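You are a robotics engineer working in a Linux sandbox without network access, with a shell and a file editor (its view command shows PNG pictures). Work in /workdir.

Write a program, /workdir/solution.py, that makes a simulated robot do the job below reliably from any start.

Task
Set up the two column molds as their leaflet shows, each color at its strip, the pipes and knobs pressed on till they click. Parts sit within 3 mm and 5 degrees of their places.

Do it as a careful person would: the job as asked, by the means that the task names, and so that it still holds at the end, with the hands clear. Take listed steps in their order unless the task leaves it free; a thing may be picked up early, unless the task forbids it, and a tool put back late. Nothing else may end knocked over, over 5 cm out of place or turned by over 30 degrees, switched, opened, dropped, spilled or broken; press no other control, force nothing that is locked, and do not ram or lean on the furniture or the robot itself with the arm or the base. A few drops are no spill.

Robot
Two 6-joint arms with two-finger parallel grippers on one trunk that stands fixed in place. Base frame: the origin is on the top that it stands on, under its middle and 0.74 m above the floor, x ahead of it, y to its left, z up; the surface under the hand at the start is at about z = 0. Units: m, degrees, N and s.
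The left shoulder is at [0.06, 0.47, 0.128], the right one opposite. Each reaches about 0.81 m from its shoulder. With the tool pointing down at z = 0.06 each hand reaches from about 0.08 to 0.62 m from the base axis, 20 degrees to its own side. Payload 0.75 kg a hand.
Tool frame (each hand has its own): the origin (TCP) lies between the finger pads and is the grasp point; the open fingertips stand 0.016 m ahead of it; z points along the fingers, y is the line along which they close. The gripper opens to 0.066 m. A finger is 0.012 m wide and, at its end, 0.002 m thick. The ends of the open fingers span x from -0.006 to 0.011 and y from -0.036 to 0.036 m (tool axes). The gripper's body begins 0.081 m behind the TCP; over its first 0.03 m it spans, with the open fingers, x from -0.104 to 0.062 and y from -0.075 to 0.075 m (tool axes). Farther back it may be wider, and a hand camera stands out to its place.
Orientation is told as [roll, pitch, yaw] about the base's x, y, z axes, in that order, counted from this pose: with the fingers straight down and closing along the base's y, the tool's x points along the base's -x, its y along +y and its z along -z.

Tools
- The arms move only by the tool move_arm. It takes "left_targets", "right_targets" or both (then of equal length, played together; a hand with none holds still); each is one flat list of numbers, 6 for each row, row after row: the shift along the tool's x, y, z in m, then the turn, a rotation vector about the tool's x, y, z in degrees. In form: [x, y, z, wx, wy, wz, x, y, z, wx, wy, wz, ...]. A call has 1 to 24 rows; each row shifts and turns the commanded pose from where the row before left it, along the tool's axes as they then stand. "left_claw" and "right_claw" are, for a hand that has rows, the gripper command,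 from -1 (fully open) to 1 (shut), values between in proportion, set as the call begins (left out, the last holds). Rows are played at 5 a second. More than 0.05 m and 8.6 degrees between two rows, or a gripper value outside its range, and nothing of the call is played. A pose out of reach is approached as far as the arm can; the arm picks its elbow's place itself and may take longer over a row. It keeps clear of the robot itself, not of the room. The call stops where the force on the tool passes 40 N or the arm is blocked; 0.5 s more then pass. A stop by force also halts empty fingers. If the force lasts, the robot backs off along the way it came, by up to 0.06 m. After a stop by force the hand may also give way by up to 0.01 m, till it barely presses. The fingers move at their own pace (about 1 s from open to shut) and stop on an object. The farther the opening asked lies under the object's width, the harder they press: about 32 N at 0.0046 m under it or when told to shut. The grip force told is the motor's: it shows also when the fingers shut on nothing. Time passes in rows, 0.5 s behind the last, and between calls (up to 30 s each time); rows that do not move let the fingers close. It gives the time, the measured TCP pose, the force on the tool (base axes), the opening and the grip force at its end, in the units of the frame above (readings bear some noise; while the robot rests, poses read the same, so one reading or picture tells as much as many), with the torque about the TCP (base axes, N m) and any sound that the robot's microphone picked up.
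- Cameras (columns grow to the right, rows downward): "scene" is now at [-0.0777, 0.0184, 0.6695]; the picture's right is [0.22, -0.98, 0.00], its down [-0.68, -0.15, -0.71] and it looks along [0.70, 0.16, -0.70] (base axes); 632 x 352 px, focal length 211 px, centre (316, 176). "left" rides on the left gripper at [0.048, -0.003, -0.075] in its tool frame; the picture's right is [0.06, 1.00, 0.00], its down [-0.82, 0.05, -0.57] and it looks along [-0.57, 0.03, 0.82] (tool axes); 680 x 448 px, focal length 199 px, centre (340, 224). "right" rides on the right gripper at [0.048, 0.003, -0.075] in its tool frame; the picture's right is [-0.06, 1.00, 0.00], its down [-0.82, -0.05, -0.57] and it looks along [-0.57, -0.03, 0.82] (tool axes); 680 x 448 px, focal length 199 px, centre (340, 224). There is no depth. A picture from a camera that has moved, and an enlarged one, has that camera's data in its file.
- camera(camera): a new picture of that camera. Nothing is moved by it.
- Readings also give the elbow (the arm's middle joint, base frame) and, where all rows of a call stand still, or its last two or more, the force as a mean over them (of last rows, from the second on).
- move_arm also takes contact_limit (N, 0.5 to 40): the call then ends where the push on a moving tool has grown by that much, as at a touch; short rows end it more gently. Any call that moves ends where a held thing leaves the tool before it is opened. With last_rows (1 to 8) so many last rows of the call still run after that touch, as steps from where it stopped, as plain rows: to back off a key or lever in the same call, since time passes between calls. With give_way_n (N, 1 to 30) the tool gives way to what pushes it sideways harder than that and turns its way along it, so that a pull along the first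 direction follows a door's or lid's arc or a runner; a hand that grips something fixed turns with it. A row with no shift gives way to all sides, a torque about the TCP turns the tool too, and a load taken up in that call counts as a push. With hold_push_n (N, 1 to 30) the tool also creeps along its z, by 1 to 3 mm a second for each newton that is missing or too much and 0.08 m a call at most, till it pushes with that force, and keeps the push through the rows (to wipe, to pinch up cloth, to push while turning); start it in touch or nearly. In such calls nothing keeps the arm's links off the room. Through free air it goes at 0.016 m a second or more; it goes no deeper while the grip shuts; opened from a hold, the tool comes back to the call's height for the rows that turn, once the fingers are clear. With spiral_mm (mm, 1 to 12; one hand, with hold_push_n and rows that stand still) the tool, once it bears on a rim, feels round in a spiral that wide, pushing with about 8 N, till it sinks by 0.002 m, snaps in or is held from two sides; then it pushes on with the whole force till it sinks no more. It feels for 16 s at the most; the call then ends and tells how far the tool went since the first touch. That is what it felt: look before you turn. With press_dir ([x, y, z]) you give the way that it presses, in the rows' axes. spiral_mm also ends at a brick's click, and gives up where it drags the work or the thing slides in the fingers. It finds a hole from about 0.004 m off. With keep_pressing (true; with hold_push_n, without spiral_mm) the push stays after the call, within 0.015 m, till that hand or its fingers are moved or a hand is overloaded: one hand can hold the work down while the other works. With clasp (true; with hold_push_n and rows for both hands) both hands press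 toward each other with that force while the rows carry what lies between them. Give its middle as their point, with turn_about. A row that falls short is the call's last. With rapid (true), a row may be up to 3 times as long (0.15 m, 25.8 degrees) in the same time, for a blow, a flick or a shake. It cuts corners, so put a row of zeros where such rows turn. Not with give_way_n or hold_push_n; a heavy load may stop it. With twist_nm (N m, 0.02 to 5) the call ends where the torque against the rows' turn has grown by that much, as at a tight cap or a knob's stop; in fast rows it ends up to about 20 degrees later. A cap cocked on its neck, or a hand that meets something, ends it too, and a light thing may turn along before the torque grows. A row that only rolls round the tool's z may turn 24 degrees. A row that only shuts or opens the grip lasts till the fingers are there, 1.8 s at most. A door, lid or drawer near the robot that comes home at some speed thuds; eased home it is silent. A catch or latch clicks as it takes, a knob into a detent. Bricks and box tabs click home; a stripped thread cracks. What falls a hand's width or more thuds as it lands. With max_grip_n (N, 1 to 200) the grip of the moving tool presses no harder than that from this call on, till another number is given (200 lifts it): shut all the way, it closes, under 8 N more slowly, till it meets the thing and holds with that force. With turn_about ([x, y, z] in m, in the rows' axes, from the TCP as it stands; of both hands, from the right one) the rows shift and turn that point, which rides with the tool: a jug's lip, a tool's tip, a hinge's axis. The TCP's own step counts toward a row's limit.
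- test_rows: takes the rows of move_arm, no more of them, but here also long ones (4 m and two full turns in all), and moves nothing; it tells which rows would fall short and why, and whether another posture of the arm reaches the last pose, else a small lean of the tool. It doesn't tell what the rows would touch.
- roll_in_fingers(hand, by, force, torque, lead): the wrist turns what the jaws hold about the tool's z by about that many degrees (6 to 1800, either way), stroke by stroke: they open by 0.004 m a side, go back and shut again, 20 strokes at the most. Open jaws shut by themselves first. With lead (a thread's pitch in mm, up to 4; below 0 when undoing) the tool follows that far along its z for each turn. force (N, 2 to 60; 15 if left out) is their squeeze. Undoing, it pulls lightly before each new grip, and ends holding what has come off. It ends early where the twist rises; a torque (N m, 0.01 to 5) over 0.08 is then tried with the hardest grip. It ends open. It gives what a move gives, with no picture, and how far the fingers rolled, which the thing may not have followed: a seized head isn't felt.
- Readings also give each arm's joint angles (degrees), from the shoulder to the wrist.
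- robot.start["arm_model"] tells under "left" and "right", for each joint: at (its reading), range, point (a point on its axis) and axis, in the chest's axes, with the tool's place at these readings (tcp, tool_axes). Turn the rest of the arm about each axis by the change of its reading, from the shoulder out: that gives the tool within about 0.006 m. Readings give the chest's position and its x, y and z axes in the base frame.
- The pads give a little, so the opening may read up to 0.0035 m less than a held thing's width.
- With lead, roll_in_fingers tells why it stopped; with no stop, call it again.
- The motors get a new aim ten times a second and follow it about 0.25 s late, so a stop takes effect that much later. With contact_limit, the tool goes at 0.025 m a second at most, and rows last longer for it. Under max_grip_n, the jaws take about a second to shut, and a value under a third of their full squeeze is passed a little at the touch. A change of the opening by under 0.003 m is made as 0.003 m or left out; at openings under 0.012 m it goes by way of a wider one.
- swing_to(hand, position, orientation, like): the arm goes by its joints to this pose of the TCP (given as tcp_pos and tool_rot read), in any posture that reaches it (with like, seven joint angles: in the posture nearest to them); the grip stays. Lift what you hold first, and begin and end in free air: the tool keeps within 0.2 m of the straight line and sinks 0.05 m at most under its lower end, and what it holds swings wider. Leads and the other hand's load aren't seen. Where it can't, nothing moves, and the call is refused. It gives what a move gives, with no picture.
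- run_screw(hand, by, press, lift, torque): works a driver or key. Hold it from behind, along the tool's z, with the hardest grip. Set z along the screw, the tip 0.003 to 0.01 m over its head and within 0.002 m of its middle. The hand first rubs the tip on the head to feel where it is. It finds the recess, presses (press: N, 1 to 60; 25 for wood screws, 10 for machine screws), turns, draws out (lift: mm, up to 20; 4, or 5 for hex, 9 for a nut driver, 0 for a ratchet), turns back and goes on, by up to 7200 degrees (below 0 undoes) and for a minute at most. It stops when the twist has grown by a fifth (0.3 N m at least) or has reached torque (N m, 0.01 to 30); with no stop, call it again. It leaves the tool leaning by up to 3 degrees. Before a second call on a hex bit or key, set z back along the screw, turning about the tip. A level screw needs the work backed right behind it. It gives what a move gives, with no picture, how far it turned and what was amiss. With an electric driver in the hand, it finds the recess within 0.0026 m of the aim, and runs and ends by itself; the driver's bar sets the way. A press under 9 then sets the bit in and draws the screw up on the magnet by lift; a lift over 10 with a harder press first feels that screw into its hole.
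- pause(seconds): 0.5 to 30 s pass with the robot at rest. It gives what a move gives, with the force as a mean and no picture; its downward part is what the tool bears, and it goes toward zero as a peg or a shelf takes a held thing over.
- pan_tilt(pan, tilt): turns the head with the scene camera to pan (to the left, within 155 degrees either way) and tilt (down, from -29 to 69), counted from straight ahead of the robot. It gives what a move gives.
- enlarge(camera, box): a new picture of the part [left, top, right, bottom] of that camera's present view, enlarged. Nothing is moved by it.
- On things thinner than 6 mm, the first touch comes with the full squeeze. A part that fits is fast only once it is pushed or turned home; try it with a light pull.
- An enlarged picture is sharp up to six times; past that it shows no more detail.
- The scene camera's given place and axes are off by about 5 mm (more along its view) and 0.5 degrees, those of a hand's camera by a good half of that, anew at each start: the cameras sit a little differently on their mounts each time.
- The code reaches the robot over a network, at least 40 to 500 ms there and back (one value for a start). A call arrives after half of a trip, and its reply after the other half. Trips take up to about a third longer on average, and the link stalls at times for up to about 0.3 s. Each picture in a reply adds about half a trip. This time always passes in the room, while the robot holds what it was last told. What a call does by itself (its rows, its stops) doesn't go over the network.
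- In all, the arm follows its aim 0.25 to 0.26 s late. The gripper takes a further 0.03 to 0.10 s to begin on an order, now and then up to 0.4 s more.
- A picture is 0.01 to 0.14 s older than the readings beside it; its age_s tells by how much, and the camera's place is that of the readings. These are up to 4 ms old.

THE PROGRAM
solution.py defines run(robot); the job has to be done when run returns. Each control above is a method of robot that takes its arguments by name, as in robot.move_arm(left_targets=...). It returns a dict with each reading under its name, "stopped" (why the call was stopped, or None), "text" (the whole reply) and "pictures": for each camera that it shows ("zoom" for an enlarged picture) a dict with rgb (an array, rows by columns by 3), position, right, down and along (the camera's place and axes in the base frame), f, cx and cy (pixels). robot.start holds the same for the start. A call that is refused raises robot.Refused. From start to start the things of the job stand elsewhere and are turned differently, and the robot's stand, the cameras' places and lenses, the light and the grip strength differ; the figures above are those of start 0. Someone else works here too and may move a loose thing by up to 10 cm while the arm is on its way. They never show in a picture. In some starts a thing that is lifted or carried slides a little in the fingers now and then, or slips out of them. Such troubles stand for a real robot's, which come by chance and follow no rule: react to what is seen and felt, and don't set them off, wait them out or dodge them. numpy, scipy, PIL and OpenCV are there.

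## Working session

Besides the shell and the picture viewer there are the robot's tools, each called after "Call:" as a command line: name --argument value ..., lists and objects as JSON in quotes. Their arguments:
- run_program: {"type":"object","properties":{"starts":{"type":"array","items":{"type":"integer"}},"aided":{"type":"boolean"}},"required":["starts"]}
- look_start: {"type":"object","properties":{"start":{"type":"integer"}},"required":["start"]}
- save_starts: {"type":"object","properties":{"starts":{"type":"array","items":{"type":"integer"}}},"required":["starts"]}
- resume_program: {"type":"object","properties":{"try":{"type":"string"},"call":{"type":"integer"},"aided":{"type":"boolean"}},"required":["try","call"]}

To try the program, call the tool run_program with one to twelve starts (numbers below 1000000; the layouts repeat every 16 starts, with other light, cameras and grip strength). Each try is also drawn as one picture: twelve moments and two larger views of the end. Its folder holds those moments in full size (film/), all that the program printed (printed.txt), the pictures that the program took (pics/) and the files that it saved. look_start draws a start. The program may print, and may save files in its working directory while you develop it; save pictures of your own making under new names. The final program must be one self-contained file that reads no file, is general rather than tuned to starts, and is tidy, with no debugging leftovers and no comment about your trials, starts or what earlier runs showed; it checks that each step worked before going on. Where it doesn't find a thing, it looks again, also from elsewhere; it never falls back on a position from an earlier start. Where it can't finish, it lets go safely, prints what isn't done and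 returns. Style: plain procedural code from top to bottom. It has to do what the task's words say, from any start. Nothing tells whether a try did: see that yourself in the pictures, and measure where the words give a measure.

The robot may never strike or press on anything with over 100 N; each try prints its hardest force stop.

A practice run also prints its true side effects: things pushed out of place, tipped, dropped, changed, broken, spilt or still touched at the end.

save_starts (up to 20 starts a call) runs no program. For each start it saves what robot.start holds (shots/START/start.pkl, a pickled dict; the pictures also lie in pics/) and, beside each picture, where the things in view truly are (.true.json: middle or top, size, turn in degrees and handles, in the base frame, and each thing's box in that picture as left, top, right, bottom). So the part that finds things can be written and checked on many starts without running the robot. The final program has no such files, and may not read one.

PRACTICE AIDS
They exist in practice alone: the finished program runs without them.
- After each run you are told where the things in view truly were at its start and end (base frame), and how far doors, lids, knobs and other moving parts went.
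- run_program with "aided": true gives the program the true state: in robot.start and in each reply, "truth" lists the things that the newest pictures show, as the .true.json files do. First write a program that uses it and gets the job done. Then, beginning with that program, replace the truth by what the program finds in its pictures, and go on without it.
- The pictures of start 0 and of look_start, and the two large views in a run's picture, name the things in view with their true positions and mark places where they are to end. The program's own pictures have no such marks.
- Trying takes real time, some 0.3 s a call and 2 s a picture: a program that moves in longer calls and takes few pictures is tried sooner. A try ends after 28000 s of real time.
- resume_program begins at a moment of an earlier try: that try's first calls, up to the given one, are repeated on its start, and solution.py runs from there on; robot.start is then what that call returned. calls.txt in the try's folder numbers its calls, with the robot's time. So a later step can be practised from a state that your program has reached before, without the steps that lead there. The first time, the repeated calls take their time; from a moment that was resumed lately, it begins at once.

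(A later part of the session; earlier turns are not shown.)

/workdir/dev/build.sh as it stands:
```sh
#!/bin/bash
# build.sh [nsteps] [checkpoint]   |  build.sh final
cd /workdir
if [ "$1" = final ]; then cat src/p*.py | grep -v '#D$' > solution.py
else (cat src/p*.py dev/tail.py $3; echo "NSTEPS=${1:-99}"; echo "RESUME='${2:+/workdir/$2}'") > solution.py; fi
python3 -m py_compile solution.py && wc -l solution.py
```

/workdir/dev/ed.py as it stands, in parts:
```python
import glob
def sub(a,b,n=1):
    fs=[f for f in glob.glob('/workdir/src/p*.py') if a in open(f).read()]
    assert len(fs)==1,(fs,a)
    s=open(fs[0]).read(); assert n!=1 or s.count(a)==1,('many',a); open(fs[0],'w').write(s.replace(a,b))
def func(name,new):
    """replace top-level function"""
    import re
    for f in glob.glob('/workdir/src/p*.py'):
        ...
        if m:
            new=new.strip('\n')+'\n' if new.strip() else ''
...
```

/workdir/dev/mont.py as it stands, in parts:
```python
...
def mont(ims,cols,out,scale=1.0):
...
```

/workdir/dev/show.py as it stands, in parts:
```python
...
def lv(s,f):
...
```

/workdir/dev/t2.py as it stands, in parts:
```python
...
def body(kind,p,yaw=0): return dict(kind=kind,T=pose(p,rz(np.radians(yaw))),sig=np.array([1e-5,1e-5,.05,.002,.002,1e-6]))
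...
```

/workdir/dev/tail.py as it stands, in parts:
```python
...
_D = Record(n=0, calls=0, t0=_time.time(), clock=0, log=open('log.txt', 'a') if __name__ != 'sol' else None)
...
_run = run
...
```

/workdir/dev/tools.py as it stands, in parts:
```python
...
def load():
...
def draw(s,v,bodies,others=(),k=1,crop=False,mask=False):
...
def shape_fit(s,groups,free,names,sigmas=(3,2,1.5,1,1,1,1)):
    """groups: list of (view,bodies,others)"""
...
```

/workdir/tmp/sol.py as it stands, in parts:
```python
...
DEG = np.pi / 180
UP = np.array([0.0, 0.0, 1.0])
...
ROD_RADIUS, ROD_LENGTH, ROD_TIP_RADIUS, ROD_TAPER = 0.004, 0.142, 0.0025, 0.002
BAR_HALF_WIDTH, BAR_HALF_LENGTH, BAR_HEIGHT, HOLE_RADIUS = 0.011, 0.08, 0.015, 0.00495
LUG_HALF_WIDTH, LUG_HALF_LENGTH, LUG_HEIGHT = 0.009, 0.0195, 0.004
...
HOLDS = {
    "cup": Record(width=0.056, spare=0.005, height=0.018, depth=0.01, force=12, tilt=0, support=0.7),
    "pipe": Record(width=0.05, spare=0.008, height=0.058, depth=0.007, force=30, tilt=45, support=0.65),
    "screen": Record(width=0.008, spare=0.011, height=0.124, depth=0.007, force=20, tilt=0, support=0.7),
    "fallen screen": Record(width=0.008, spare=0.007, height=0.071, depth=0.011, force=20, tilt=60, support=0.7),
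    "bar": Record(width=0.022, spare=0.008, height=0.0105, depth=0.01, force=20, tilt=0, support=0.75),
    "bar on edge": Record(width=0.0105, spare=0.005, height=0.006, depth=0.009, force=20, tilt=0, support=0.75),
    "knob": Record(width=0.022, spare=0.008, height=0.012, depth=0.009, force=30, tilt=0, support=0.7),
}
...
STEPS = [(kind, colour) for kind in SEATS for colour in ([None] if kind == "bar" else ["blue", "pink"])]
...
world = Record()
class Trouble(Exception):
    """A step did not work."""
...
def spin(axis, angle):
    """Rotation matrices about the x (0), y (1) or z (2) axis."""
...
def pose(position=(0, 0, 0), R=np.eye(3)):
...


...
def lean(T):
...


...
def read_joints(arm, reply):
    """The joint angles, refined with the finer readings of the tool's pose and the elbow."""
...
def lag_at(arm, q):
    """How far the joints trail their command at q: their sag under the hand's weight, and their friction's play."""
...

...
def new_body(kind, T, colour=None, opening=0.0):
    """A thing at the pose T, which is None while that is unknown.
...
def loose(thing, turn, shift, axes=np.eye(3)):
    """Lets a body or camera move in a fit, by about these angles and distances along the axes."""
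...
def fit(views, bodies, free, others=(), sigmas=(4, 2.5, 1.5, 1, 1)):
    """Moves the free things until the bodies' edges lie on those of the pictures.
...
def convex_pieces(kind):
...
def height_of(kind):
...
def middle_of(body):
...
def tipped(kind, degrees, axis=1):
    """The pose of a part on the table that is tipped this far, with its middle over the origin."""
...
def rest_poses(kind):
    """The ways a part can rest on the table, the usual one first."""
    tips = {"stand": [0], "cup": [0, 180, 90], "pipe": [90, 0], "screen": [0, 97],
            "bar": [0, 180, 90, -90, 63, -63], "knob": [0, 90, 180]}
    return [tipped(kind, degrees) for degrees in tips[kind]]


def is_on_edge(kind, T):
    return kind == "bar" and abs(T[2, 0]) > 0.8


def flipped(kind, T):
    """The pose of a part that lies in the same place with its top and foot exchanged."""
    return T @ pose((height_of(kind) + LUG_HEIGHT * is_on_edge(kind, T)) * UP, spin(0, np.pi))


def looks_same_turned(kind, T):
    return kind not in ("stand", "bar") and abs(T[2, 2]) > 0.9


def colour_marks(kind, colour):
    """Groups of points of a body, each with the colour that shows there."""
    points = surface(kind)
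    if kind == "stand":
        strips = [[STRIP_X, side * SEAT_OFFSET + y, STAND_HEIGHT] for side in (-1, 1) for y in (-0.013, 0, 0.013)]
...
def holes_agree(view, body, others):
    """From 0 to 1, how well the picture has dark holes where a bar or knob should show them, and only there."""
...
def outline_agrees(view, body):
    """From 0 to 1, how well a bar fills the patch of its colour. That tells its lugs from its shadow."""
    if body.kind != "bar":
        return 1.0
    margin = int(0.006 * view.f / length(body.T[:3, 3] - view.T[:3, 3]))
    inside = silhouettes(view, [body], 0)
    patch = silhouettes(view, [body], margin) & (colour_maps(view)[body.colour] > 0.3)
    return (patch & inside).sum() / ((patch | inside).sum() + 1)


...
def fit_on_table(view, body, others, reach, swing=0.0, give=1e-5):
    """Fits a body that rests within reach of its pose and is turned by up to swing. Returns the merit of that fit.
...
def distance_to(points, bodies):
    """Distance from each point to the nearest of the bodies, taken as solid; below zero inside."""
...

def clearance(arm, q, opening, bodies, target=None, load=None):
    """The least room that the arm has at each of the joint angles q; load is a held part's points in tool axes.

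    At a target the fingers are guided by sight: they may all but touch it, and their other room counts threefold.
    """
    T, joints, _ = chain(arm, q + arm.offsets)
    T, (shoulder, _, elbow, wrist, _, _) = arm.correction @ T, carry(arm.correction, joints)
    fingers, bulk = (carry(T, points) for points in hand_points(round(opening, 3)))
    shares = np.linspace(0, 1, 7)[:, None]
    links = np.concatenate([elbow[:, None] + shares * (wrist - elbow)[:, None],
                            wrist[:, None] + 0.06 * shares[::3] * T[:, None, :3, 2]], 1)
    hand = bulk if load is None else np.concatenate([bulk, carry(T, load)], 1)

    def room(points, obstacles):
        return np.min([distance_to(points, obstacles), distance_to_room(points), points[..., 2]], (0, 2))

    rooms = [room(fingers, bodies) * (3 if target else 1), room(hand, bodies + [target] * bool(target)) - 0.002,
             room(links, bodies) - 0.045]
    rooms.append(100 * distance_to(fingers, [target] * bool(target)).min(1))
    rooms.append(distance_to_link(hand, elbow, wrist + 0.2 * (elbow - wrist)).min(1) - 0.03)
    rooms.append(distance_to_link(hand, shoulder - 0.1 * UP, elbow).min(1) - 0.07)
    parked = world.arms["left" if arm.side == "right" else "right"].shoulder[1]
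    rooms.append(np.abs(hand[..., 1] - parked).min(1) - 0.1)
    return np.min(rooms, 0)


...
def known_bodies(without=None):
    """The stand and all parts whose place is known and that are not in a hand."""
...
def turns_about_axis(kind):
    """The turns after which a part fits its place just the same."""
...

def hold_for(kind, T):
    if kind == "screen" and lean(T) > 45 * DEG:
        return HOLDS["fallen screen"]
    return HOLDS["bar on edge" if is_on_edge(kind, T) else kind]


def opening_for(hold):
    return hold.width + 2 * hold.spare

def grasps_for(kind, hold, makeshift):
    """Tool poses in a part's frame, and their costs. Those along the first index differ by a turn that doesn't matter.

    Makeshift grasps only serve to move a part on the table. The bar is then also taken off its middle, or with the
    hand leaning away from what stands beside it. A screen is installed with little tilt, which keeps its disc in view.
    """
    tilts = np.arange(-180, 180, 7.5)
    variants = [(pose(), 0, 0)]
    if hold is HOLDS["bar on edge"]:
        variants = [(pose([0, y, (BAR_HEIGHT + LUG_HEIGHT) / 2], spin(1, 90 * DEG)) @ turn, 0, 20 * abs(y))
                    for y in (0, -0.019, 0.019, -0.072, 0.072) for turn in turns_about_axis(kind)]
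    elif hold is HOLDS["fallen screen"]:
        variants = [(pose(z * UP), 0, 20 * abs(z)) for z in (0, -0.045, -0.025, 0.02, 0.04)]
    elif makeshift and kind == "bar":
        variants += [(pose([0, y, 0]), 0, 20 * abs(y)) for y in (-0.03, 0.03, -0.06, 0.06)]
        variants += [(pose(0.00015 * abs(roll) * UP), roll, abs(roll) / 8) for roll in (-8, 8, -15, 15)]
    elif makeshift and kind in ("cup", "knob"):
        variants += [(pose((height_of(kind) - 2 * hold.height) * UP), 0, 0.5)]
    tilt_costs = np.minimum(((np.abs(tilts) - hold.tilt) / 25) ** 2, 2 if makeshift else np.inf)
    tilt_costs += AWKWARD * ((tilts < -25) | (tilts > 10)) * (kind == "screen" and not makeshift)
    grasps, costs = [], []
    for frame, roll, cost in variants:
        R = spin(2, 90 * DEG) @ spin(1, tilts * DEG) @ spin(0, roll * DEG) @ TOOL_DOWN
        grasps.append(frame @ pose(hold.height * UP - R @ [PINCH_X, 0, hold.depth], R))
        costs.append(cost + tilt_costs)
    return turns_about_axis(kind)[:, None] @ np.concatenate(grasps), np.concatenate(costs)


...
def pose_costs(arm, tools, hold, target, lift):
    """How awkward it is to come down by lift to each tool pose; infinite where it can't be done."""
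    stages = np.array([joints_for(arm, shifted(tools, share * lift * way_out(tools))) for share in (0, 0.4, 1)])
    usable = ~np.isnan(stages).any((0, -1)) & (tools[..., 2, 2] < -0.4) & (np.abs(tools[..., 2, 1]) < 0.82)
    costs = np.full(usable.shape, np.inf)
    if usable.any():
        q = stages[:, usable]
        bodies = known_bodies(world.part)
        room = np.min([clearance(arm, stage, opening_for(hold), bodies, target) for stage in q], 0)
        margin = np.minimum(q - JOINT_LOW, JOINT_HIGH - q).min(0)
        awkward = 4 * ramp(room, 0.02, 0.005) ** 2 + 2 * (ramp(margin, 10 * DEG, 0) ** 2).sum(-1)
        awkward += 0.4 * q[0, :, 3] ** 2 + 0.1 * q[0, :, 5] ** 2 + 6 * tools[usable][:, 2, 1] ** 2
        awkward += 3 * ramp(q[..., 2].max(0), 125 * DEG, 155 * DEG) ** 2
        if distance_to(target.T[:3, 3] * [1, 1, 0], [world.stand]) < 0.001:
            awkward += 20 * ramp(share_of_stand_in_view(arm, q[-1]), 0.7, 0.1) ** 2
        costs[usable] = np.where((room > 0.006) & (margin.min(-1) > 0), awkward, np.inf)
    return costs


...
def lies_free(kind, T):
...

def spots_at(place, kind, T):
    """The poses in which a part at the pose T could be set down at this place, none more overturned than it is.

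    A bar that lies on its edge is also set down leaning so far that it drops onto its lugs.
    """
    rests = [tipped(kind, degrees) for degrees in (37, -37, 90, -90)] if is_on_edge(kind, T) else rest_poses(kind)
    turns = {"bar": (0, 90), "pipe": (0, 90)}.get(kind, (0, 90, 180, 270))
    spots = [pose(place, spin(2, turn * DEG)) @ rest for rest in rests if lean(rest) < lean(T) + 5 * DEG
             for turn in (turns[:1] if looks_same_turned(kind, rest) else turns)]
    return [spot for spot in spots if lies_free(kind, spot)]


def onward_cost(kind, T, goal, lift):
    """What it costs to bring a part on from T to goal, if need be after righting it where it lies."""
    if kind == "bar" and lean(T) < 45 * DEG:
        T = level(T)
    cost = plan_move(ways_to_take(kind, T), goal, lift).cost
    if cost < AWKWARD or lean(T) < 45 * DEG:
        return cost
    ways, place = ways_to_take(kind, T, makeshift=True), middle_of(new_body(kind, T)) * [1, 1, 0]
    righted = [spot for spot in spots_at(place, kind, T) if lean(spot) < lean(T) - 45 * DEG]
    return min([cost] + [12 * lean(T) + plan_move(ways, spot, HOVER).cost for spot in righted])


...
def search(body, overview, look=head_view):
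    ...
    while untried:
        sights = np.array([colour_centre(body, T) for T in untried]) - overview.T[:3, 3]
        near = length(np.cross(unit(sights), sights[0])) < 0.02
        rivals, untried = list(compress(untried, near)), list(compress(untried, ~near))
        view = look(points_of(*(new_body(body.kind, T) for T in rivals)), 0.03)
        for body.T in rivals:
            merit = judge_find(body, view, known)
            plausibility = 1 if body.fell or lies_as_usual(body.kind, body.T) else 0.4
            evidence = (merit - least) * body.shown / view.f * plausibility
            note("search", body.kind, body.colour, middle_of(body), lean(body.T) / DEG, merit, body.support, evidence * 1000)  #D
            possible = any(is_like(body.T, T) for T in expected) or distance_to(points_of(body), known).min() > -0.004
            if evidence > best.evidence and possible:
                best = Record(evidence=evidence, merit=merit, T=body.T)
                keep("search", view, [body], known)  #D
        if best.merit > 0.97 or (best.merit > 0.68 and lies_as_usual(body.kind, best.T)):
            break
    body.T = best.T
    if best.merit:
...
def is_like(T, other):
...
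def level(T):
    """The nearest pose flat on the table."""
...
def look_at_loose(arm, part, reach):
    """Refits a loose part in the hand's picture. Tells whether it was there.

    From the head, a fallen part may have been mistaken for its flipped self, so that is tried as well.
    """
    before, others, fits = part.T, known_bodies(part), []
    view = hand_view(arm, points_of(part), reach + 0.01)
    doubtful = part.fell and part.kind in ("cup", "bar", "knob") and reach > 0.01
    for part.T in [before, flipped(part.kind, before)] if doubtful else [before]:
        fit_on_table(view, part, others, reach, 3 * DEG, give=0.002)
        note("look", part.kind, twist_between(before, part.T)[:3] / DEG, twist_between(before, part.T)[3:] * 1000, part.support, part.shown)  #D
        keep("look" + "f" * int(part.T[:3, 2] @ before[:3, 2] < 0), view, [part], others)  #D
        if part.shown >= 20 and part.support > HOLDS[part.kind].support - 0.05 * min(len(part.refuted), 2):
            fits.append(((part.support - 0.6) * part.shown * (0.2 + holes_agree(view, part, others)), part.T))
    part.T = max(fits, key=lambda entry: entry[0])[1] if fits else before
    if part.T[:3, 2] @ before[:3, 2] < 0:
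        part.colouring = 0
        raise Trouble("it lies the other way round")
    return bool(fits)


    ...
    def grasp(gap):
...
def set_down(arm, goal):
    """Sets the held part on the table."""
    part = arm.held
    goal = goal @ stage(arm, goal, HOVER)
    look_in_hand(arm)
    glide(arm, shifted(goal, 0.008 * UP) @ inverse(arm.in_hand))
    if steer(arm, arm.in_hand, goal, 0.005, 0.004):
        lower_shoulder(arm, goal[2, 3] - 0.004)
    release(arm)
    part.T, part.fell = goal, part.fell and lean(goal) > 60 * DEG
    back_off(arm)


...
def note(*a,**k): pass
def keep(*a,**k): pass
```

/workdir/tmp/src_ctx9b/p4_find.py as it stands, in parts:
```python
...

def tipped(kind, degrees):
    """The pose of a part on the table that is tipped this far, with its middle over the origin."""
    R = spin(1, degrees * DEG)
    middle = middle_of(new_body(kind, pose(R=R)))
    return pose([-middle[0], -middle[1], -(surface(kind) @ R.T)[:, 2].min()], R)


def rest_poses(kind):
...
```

View /workdir/tmp/m.png

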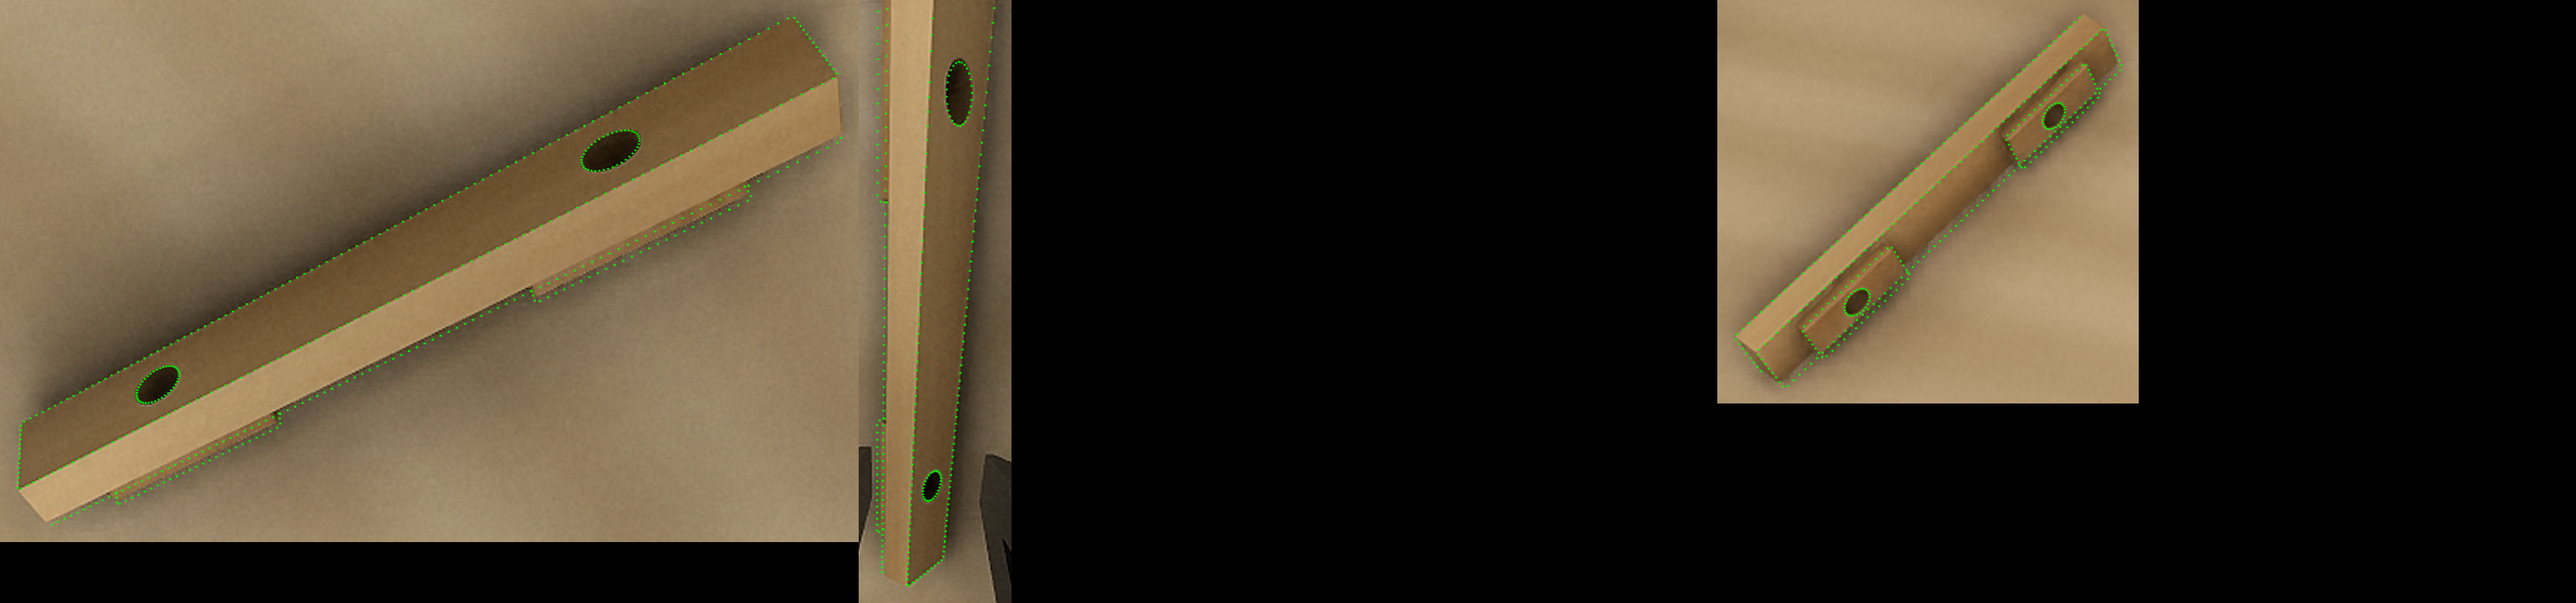

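```bash
cd /workdir/dev; cat > barshape.py <<'E'
from show import *
s=load();run=glob.glob(f'/workdir/runs/040_start143*')[0];G=[];free=[]
s.LUG_HEIGHT=0.005;s.LUG_HALF_WIDTH=0.0078
for c,a in (('0349_search',55),('0355_look',55),('0357_look',55),('0456_search',90),('0420_search',90),('0379_look',90),('0461_look',90),('0521_search',180),('0532_lookf',180),('0259_look',0)):
    v,b,o,d=lv(s,f'{run}/v/{c}.pkl');bar=b[0];T0=bar.T
    head=s.pose(s.middle_of(bar)*[1,1,0],s.spin(2,np.arctan2(-T0[0,1],T0[1,1])))
    bar.T=head@s.tipped('bar',a);s.fit_on_table(v,bar,o,0.014,3*s.DEG,give=0.001);print(c,round(bar.support,2),end='; ')
    G.append((v,[bar],o));free.append(s.loose(bar,[0.04,0.04,0.05] if a==55 else [0.01,0.01,0.05],[0.01,0.01,0.001]))
names=['LUG_HEIGHT','LUG_HALF_WIDTH','LUG_HALF_LENGTH','BAR_HALF_WIDTH']
print();print(shape_fit(s,G,free,names))
print({n:round(getattr(s,n)*1000,2) for n in names})
for v,b,o in G: s.fit([v],b,[s.loose(b[0],0.002,0.001)],o);print(round(s.lean(b[0].T)/s.DEG,1),round(b[0].support,2),round(s.outline_agrees(v,b[0]),2),end='; ')
mont([draw(s,v,b,o,1.5,True) for v,b,o in [G[i] for i in (0,3,7)]],3,'/workdir/tmp/m.png',1)
E
python3 barshape.py; grep -n "LUG_HEIGHT" ../src/*.py | cut -c1-150
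```

```text
0349_search 0.99; 0355_look 0.99; 0357_look 0.99; 0456_search 0.94; 0420_search 0.92; 0379_look 0.94; 0461_look 0.93; 0521_search 0.9; 0532_lookf 0.99; 0259_look 1.0; 
med 0.156 {'LUG_HEIGHT': 5.02, 'LUG_HALF_WIDTH': 7.63, 'LUG_HALF_LENGTH': 19.25, 'BAR_HALF_WIDTH': 10.89}
None
{'LUG_HEIGHT': np.float64(5.02), 'LUG_HALF_WIDTH': np.float64(7.63), 'LUG_HALF_LENGTH': np.float64(19.25), 'BAR_HALF_WIDTH': np.float64(10.89)}
55.0 1.0 0.96; 54.7 0.99 0.96; 54.7 1.0 0.96; 89.1 0.94 0.96; 89.2 0.92 0.97; 91.8 0.96 0.92; 89.7 0.94 0.92; 179.1 0.91 0.98; 179.8 0.99 0.92; 0.2 1.0 0.91; ../src/p1_head.py:31:LUG_HALF_WIDTH, LUG_HALF_LENGTH, LUG_HEIGHT = 0.009, 0.0195, 0.004
../src/p1_head.py:95:    "bar": Record(height=PIPE_FOOT + PIPE_LENGTH - LUG_HEIGHT, onto="screen", staging=0.04, slant=0, clicks=False),
../src/p3_edges.py:89:        edges = [rectangle(BAR_HALF_WIDTH, BAR_HALF_LENGTH, z, step) for z in (LUG_HEIGHT, BAR_HEIGHT)]
../src/p3_edges.py:114:        "bar": ([slab_corners(BAR_HALF_WIDTH, BAR_HALF_LENGTH, LUG_HEIGHT, BAR_HEIGHT)], []),
../src/p4_find.py:29:        lug = slab_corners(LUG_HALF_WIDTH, LUG_HALF_LENGTH, 0, LUG_HEIGHT)
../src/p4_find.py:30:        return [slab_corners(BAR_HALF_WIDTH, BAR_HALF_LENGTH, LUG_HEIGHT, BAR_HEIGHT),
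../src/p4_find.py:63:    return T @ pose((height_of(kind) + LUG_HEIGHT * is_on_edge(kind, T)) * UP, spin(0, np.pi))
../src/p5_plan.py:182:        variants = [(pose([0, y, (BAR_HEIGHT + LUG_HEIGHT) / 2], spin(1, 90 * DEG)) @ turn, 0, 20 * abs(y))
../src/p7_handle.py:248:        return pose(np.mean(tips, 0) - LUG_HEIGHT * UP, spin(2, np.arctan2(-along[0], along[1])))
```

View /workdir/tmp/m.png

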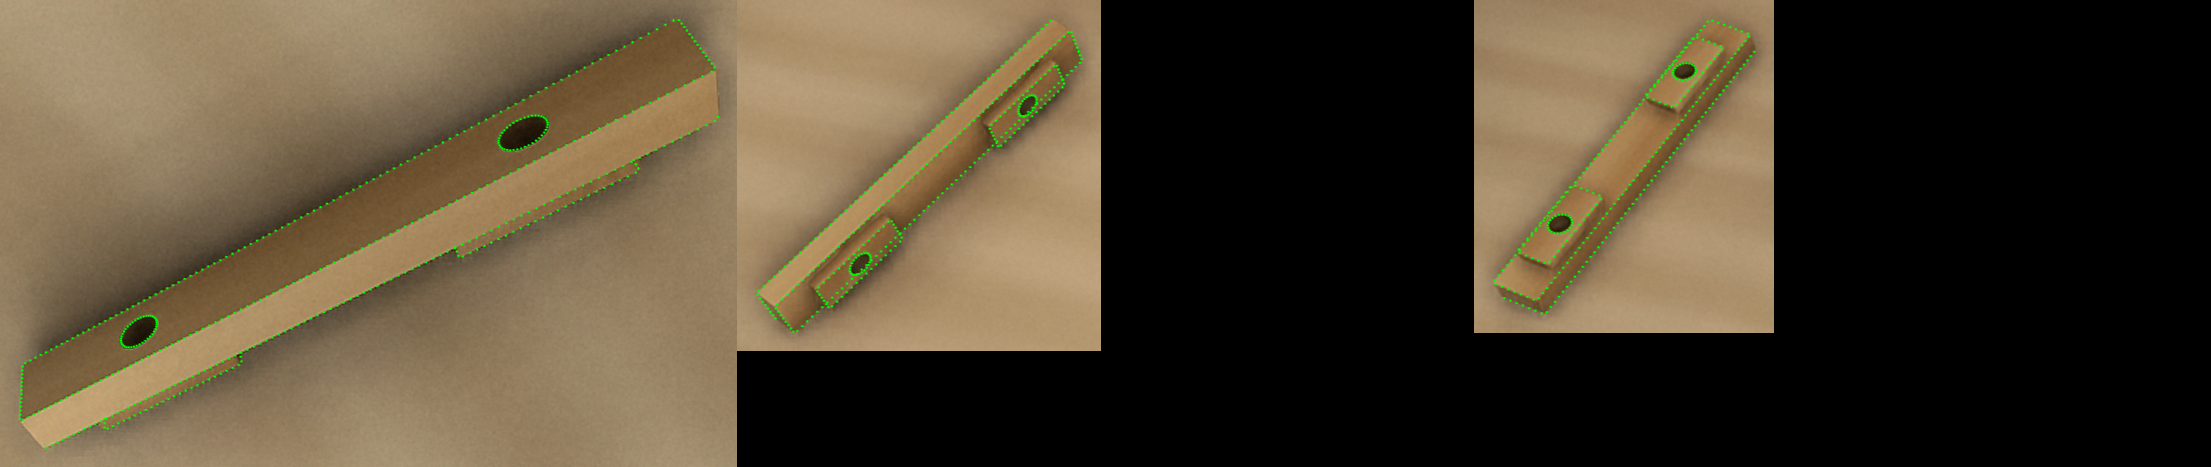

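```bash
cd /workdir/dev; cat > /tmp/e5.py <<'E'
import sys;sys.path.insert(0,'/workdir/dev')
from ed import *
sub("LUG_HEIGHT = 0.009, 0.0195, 0.004","LUG_HEIGHT = 0.0075, 0.0193, 0.005")
sub("np.mean(tips, 0) - LUG_HEIGHT * UP","np.mean(tips, 0) - 2 * ROD_TAPER * UP")
sub('"bar on edge": Record(width=0.0105, spare=0.005','"bar on edge": Record(width=0.01, spare=0.0055')
sub("[0, 180, 90, -90, 63, -63]","[0, 180, 90, -90, 55, -55]")
sub('abs(T[2, 0]) > 0.8\n','abs(T[2, 0]) > 0.7\n')
func('tipped','''
def tipped(kind, degrees):
    """The pose of a part on the table that is tipped this far, with its middle over the origin."""
    R = spin(1, degrees * DEG)
    middle = middle_of(new_body(kind, pose(R=R)))
    return pose([-middle[0], -middle[1], -(np.vstack(convex_pieces(kind)) @ R.T)[:, 2].min()], R)
''')
func('flipped','''
def flipped(kind, T):
    """The pose of a part that lies in the same place with its top and foot exchanged."""
    return T @ pose(height_of(kind) * UP, spin(0, np.pi))


def lookalikes(part):
    """The other poses that a fallen part, seen from afar, may truly be in."""
    if part.kind != "bar":
        return [flipped(part.kind, part.T)] * (part.kind in ("cup", "knob"))
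    place = pose(middle_of(part) * [1, 1, 0], spin(2, np.arctan2(-part.T[0, 1], part.T[1, 1])))
    return [place @ rest for rest in rest_poses("bar") if not is_like(place @ rest, part.T)]
''')
sub('''    return (patch & inside).sum() / ((patch | inside).sum() + 1)
''','''    return ((patch & inside).sum() / ((patch | inside).sum() + 1)) ** 4
''')
sub('''    From the head, a fallen part may have been mistaken for its flipped self, so that is tried as well.
''','''    From the head, a fallen part may have been seen the wrong way up, so the other ways are tried as well.
''')
sub('''    doubtful = part.fell and part.kind in ("cup", "bar", "knob") and reach > 0.01
    for part.T in [before, flipped(part.kind, before)] if doubtful else [before]:
''','''    for part.T in [before, *lookalikes(part)] if part.fell and reach > 0.01 else [before]:
''')
sub('''part.support, part.shown)  #D
        keep("look" + "f" * int(part.T[:3, 2] @ before[:3, 2] < 0), view, [part], others)  #D''','''part.support, part.shown, outline_agrees(view, part))  #D
        keep("look" + "f" * int(part.T[:3, 2] @ before[:3, 2] < 0.95), view, [part], others)  #D''')
sub('''            fits.append(((part.support - 0.6) * part.shown * (0.2 + holes_agree(view, part, others)), part.T))
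''','''            agreement = (0.2 + holes_agree(view, part, others)) * outline_agrees(view, part)
            fits.append(((part.support - 0.6) * part.shown * agreement, part.T))
''')
sub('''    if part.T[:3, 2] @ before[:3, 2] < 0:
        part.colouring = 0
        raise Trouble("it lies the other way round")''','''    if part.T[:3, 2] @ before[:3, 2] < 0.9:
        part.colouring = 0
        raise Trouble("it lies another way up")''')
sub('''            evidence = (merit - least) * body.shown / view.f * plausibility
''','''            evidence = (merit - least) * body.shown / view.f * plausibility * outline_agrees(view, body)
''')
# clearance / stage
sub("def clearance(arm, q, opening, bodies, target=None, load=None):","def clearance(arm, q, opening, bodies, targets=None, load=None):")
sub("    At a target the fingers are guided by sight: they may all but touch it, and their other room counts threefold.",
    "    With targets, the fingers are guided by sight: they may all but touch those, and their other room counts threefold.")
sub('''    rooms = [room(fingers, bodies) * (3 if target else 1), room(hand, bodies + [target] * bool(target)) - 0.002,
             room(links, bodies) - 0.045]
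    rooms.append(100 * distance_to(fingers, [target] * bool(target)).min(1))
''','''    rooms = [room(fingers, bodies) * (1 if targets is None else 3), 100 * distance_to(fingers, targets or []).min(1),
             room(hand, bodies + (targets or [])) - 0.002, room(links, bodies) - 0.045]
''')
sub('''    """How awkward it is to come down by lift to each tool pose; infinite where it can't be done."""''',
'''    """How awkward it is to come down by lift to each tool pose; infinite where it can't be done.

    Once the target is in the hand, less room will do: it seldom sits there just as planned.
    """''')
sub('''        bodies = known_bodies(world.part)
        room = np.min([clearance(arm, stage, opening_for(hold), bodies, target) for stage in q], 0)
''','''        bodies, targets = known_bodies(world.part), [target] * (arm.held is None)
        room = np.min([clearance(arm, stage, opening_for(hold), bodies, targets) for stage in q], 0)
''')
sub('''        costs[usable] = np.where((room > 0.006) & (margin.min(-1) > 0), awkward, np.inf)
''','''        possible = (room > 0.006) & (margin.min(-1) > 0) if targets else room > 0.002
        costs[usable] = np.where(possible, awkward, np.inf)
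''')
# upside-down bar
sub('''    "knob": Record(width=0.022, spare=0.008, height=0.012''','''    "overturned bar": Record(width=0.022, spare=0.008, height=0.0055, depth=0.01, force=30, tilt=50, support=0.75),
    "knob": Record(width=0.022, spare=0.008, height=0.012''')
func('hold_for','''
def hold_for(kind, T):
    if kind == "screen" and lean(T) > 45 * DEG:
        return HOLDS["fallen screen"]
    if kind == "bar" and lean(T) > 45 * DEG:
        return HOLDS["bar on edge" if lean(T) < 135 * DEG else "overturned bar"]
    return HOLDS[kind]
''')
func('is_on_edge','')
sub('''    elif hold is HOLDS["fallen screen"]:
''','''    elif hold is HOLDS["overturned bar"]:
        variants = [(pose([0, y, 0]), 0, 0) for y in (-0.06, 0.06)]
    elif hold is HOLDS["fallen screen"]:
''')
func('spots_at','''
def spots_at(place, kind, T):
    """The poses in which a part at the pose T could be set down at this place, none more overturned than it is.

    A fallen bar can't be turned all the way back in one grasp. It is set down leaning, so that it tips onto its lugs.
    """
    rests = rest_poses(kind)[:1] if kind == "bar" else rest_poses(kind)
    turns = (0, 90) if kind in ("bar", "pipe") else (0, 90, 180, 270)
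    spots = [pose(place, spin(2, turn * DEG)) @ rest for rest in rests if lean(rest) < lean(T) + 5 * DEG
             for turn in (turns[:1] if looks_same_turned(kind, rest) else turns)]
    leanings = [pose()]
    if hold_for(kind, T) is HOLDS["bar on edge"]:
        leanings = [tipped(kind, degrees) for degrees in (37, -37)]
    elif hold_for(kind, T) is HOLDS["overturned bar"]:
        propped = pose([0, -BAR_HALF_LENGTH, 0], spin(0, 65 * DEG)) @ pose([0, BAR_HALF_LENGTH, -LUG_HEIGHT])
        leanings = turns_about_axis(kind) @ propped
    return [spot @ leaning for spot in spots if lies_free(kind, spot) for leaning in leanings]
''')
sub('''    if kind == "bar" and lean(T) < 45 * DEG:
        T = level(T)
''','''    T = level(T) if kind == "bar" else T
''')
sub("part.fell and lean(goal) > 60 * DEG","part.fell and lean(goal) > 30 * DEG")
E
python3 /tmp/e5.py; cat > x20.py <<'E'


def experiment(robot):
    global begin, STEPS
    for arm in world.arms.values():
        arm.q = read_joints(arm, robot.start); arm.aim = arm.q + lag_at(arm, arm.q)[0]; arm.adrift = True; arm.opening = robot.start[arm.side + '_grip_width']
    bar = [p for p in world.parts if p.kind == 'bar'][0]; bar.T = None; bar.fell = True; world.head_direction = None
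    begin = lambda r: None; STEPS = STEPS[:7]; _D.calls = 1000
    _run(robot)
    note('END clock', _D.clock)
E
cd ..; dev/build.sh 99 runs/040_start143/cp_bar_None.pkl dev/x20.py; grep -n "is_on_edge" src/*.py; sed -n '267,270p;364,367p;532,536p' runs/040_start143/calls.txt
```

```text
2101 solution.py
267 402.8 s move_arm
268 405.2 s move_arm
269 408.1 s move_arm
270 408.4 s camera
364 592.3 s move_arm
365 594.8 s move_arm
366 597.4 s move_arm
367 599.0 s pan_tilt
532 875.7 s enlarge
533 878.9 s move_arm
534 881.3 s move_arm
535 881.7 s camera
536 882.1 s enlarge
```

Call:
resume_program --try "040_start143" --call 269

```text
start 143: the program ran to its end; ended at 627 s after 164 calls; force stops 0; side effects: none; picture: runs/042_start143/film.png
truly, at the start (base frame, m): pipe end cup middle [0.183, 0.178, 0.012], turned -68.0 degrees; pink flower screen middle [0.453, 0.369, 0.071], turned 54.0 degrees; pipe end cup middle [0.194, 0.087, 0.012], turned -92.0 degrees; blue star screen middle [0.262, 0.066, 0.071], turned -83.0 degrees; wooden guide bar middle [0.25, 0.346, 0.008], turned 157.0 degrees; clear mold pipe middle [0.43, 0.262, 0.025], turned 27.0 degrees; pink pull knob middle [0.291, 0.159, 0.01], turned -93.0 degrees; clear mold pipe middle [0.418, -0.142, 0.025], turned 172.0 degrees; blue pull knob middle [0.229, -0.031, 0.01], turned -176.0 degrees; embosser bed middle [0.365, -0.39, 0.022], turned -90.0 degrees; clamp frame middle [0.47, -0.39, 0.005], turned -90.0 degrees; red clamp nut middle [0.27, -0.43, 0.007], turned 0.0 degrees; red clamp nut middle [0.27, -0.35, 0.007], turned 0.0 degrees; embosser leaflet middle [0.629, -0.39, 0.133], turned -90.0 degrees; letter o block middle [0.375, -0.255, 0.014], turned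 -87.0 degrees; letter p block middle [0.305, -0.255, 0.014], turned -85.0 degrees
truly, at the end (base frame, m): 
Trouble: it can't be set down as it is held
Trouble: it slipped out of the fingers
Trouble: it can't be reached
Trouble: it can't be reached
Trouble: it lies another way up
Trouble: it can't be reached
Trouble: it lies another way up
Trouble: it can't be reached
Trouble: it lies another way up
Trouble: it can't be reached
Trouble: it lies another way up
Trouble: it can't be reached
Trouble: it lies another way up
Trouble: it lies another way up
Not done: bar
```

```bash
cd /workdir; ls runs | tail -20; wc -l src/*.py
```

```text
035_start115
036_start115
037_start113
038_start115
039_start113
040_start128
040_start129
040_start130
040_start131
040_start132
040_start136
040_start137
040_start138
040_start139
040_start142
040_start143
040_start147
041_start12
041_start137
042_start143
  165 src/p1_head.py
  169 src/p2_arm.py
  310 src/p3_edges.py
  245 src/p4_find.py
  317 src/p5_plan.py
  349 src/p6_look.py
  388 src/p7_handle.py
   84 src/p8_job.py
 2027 total
```

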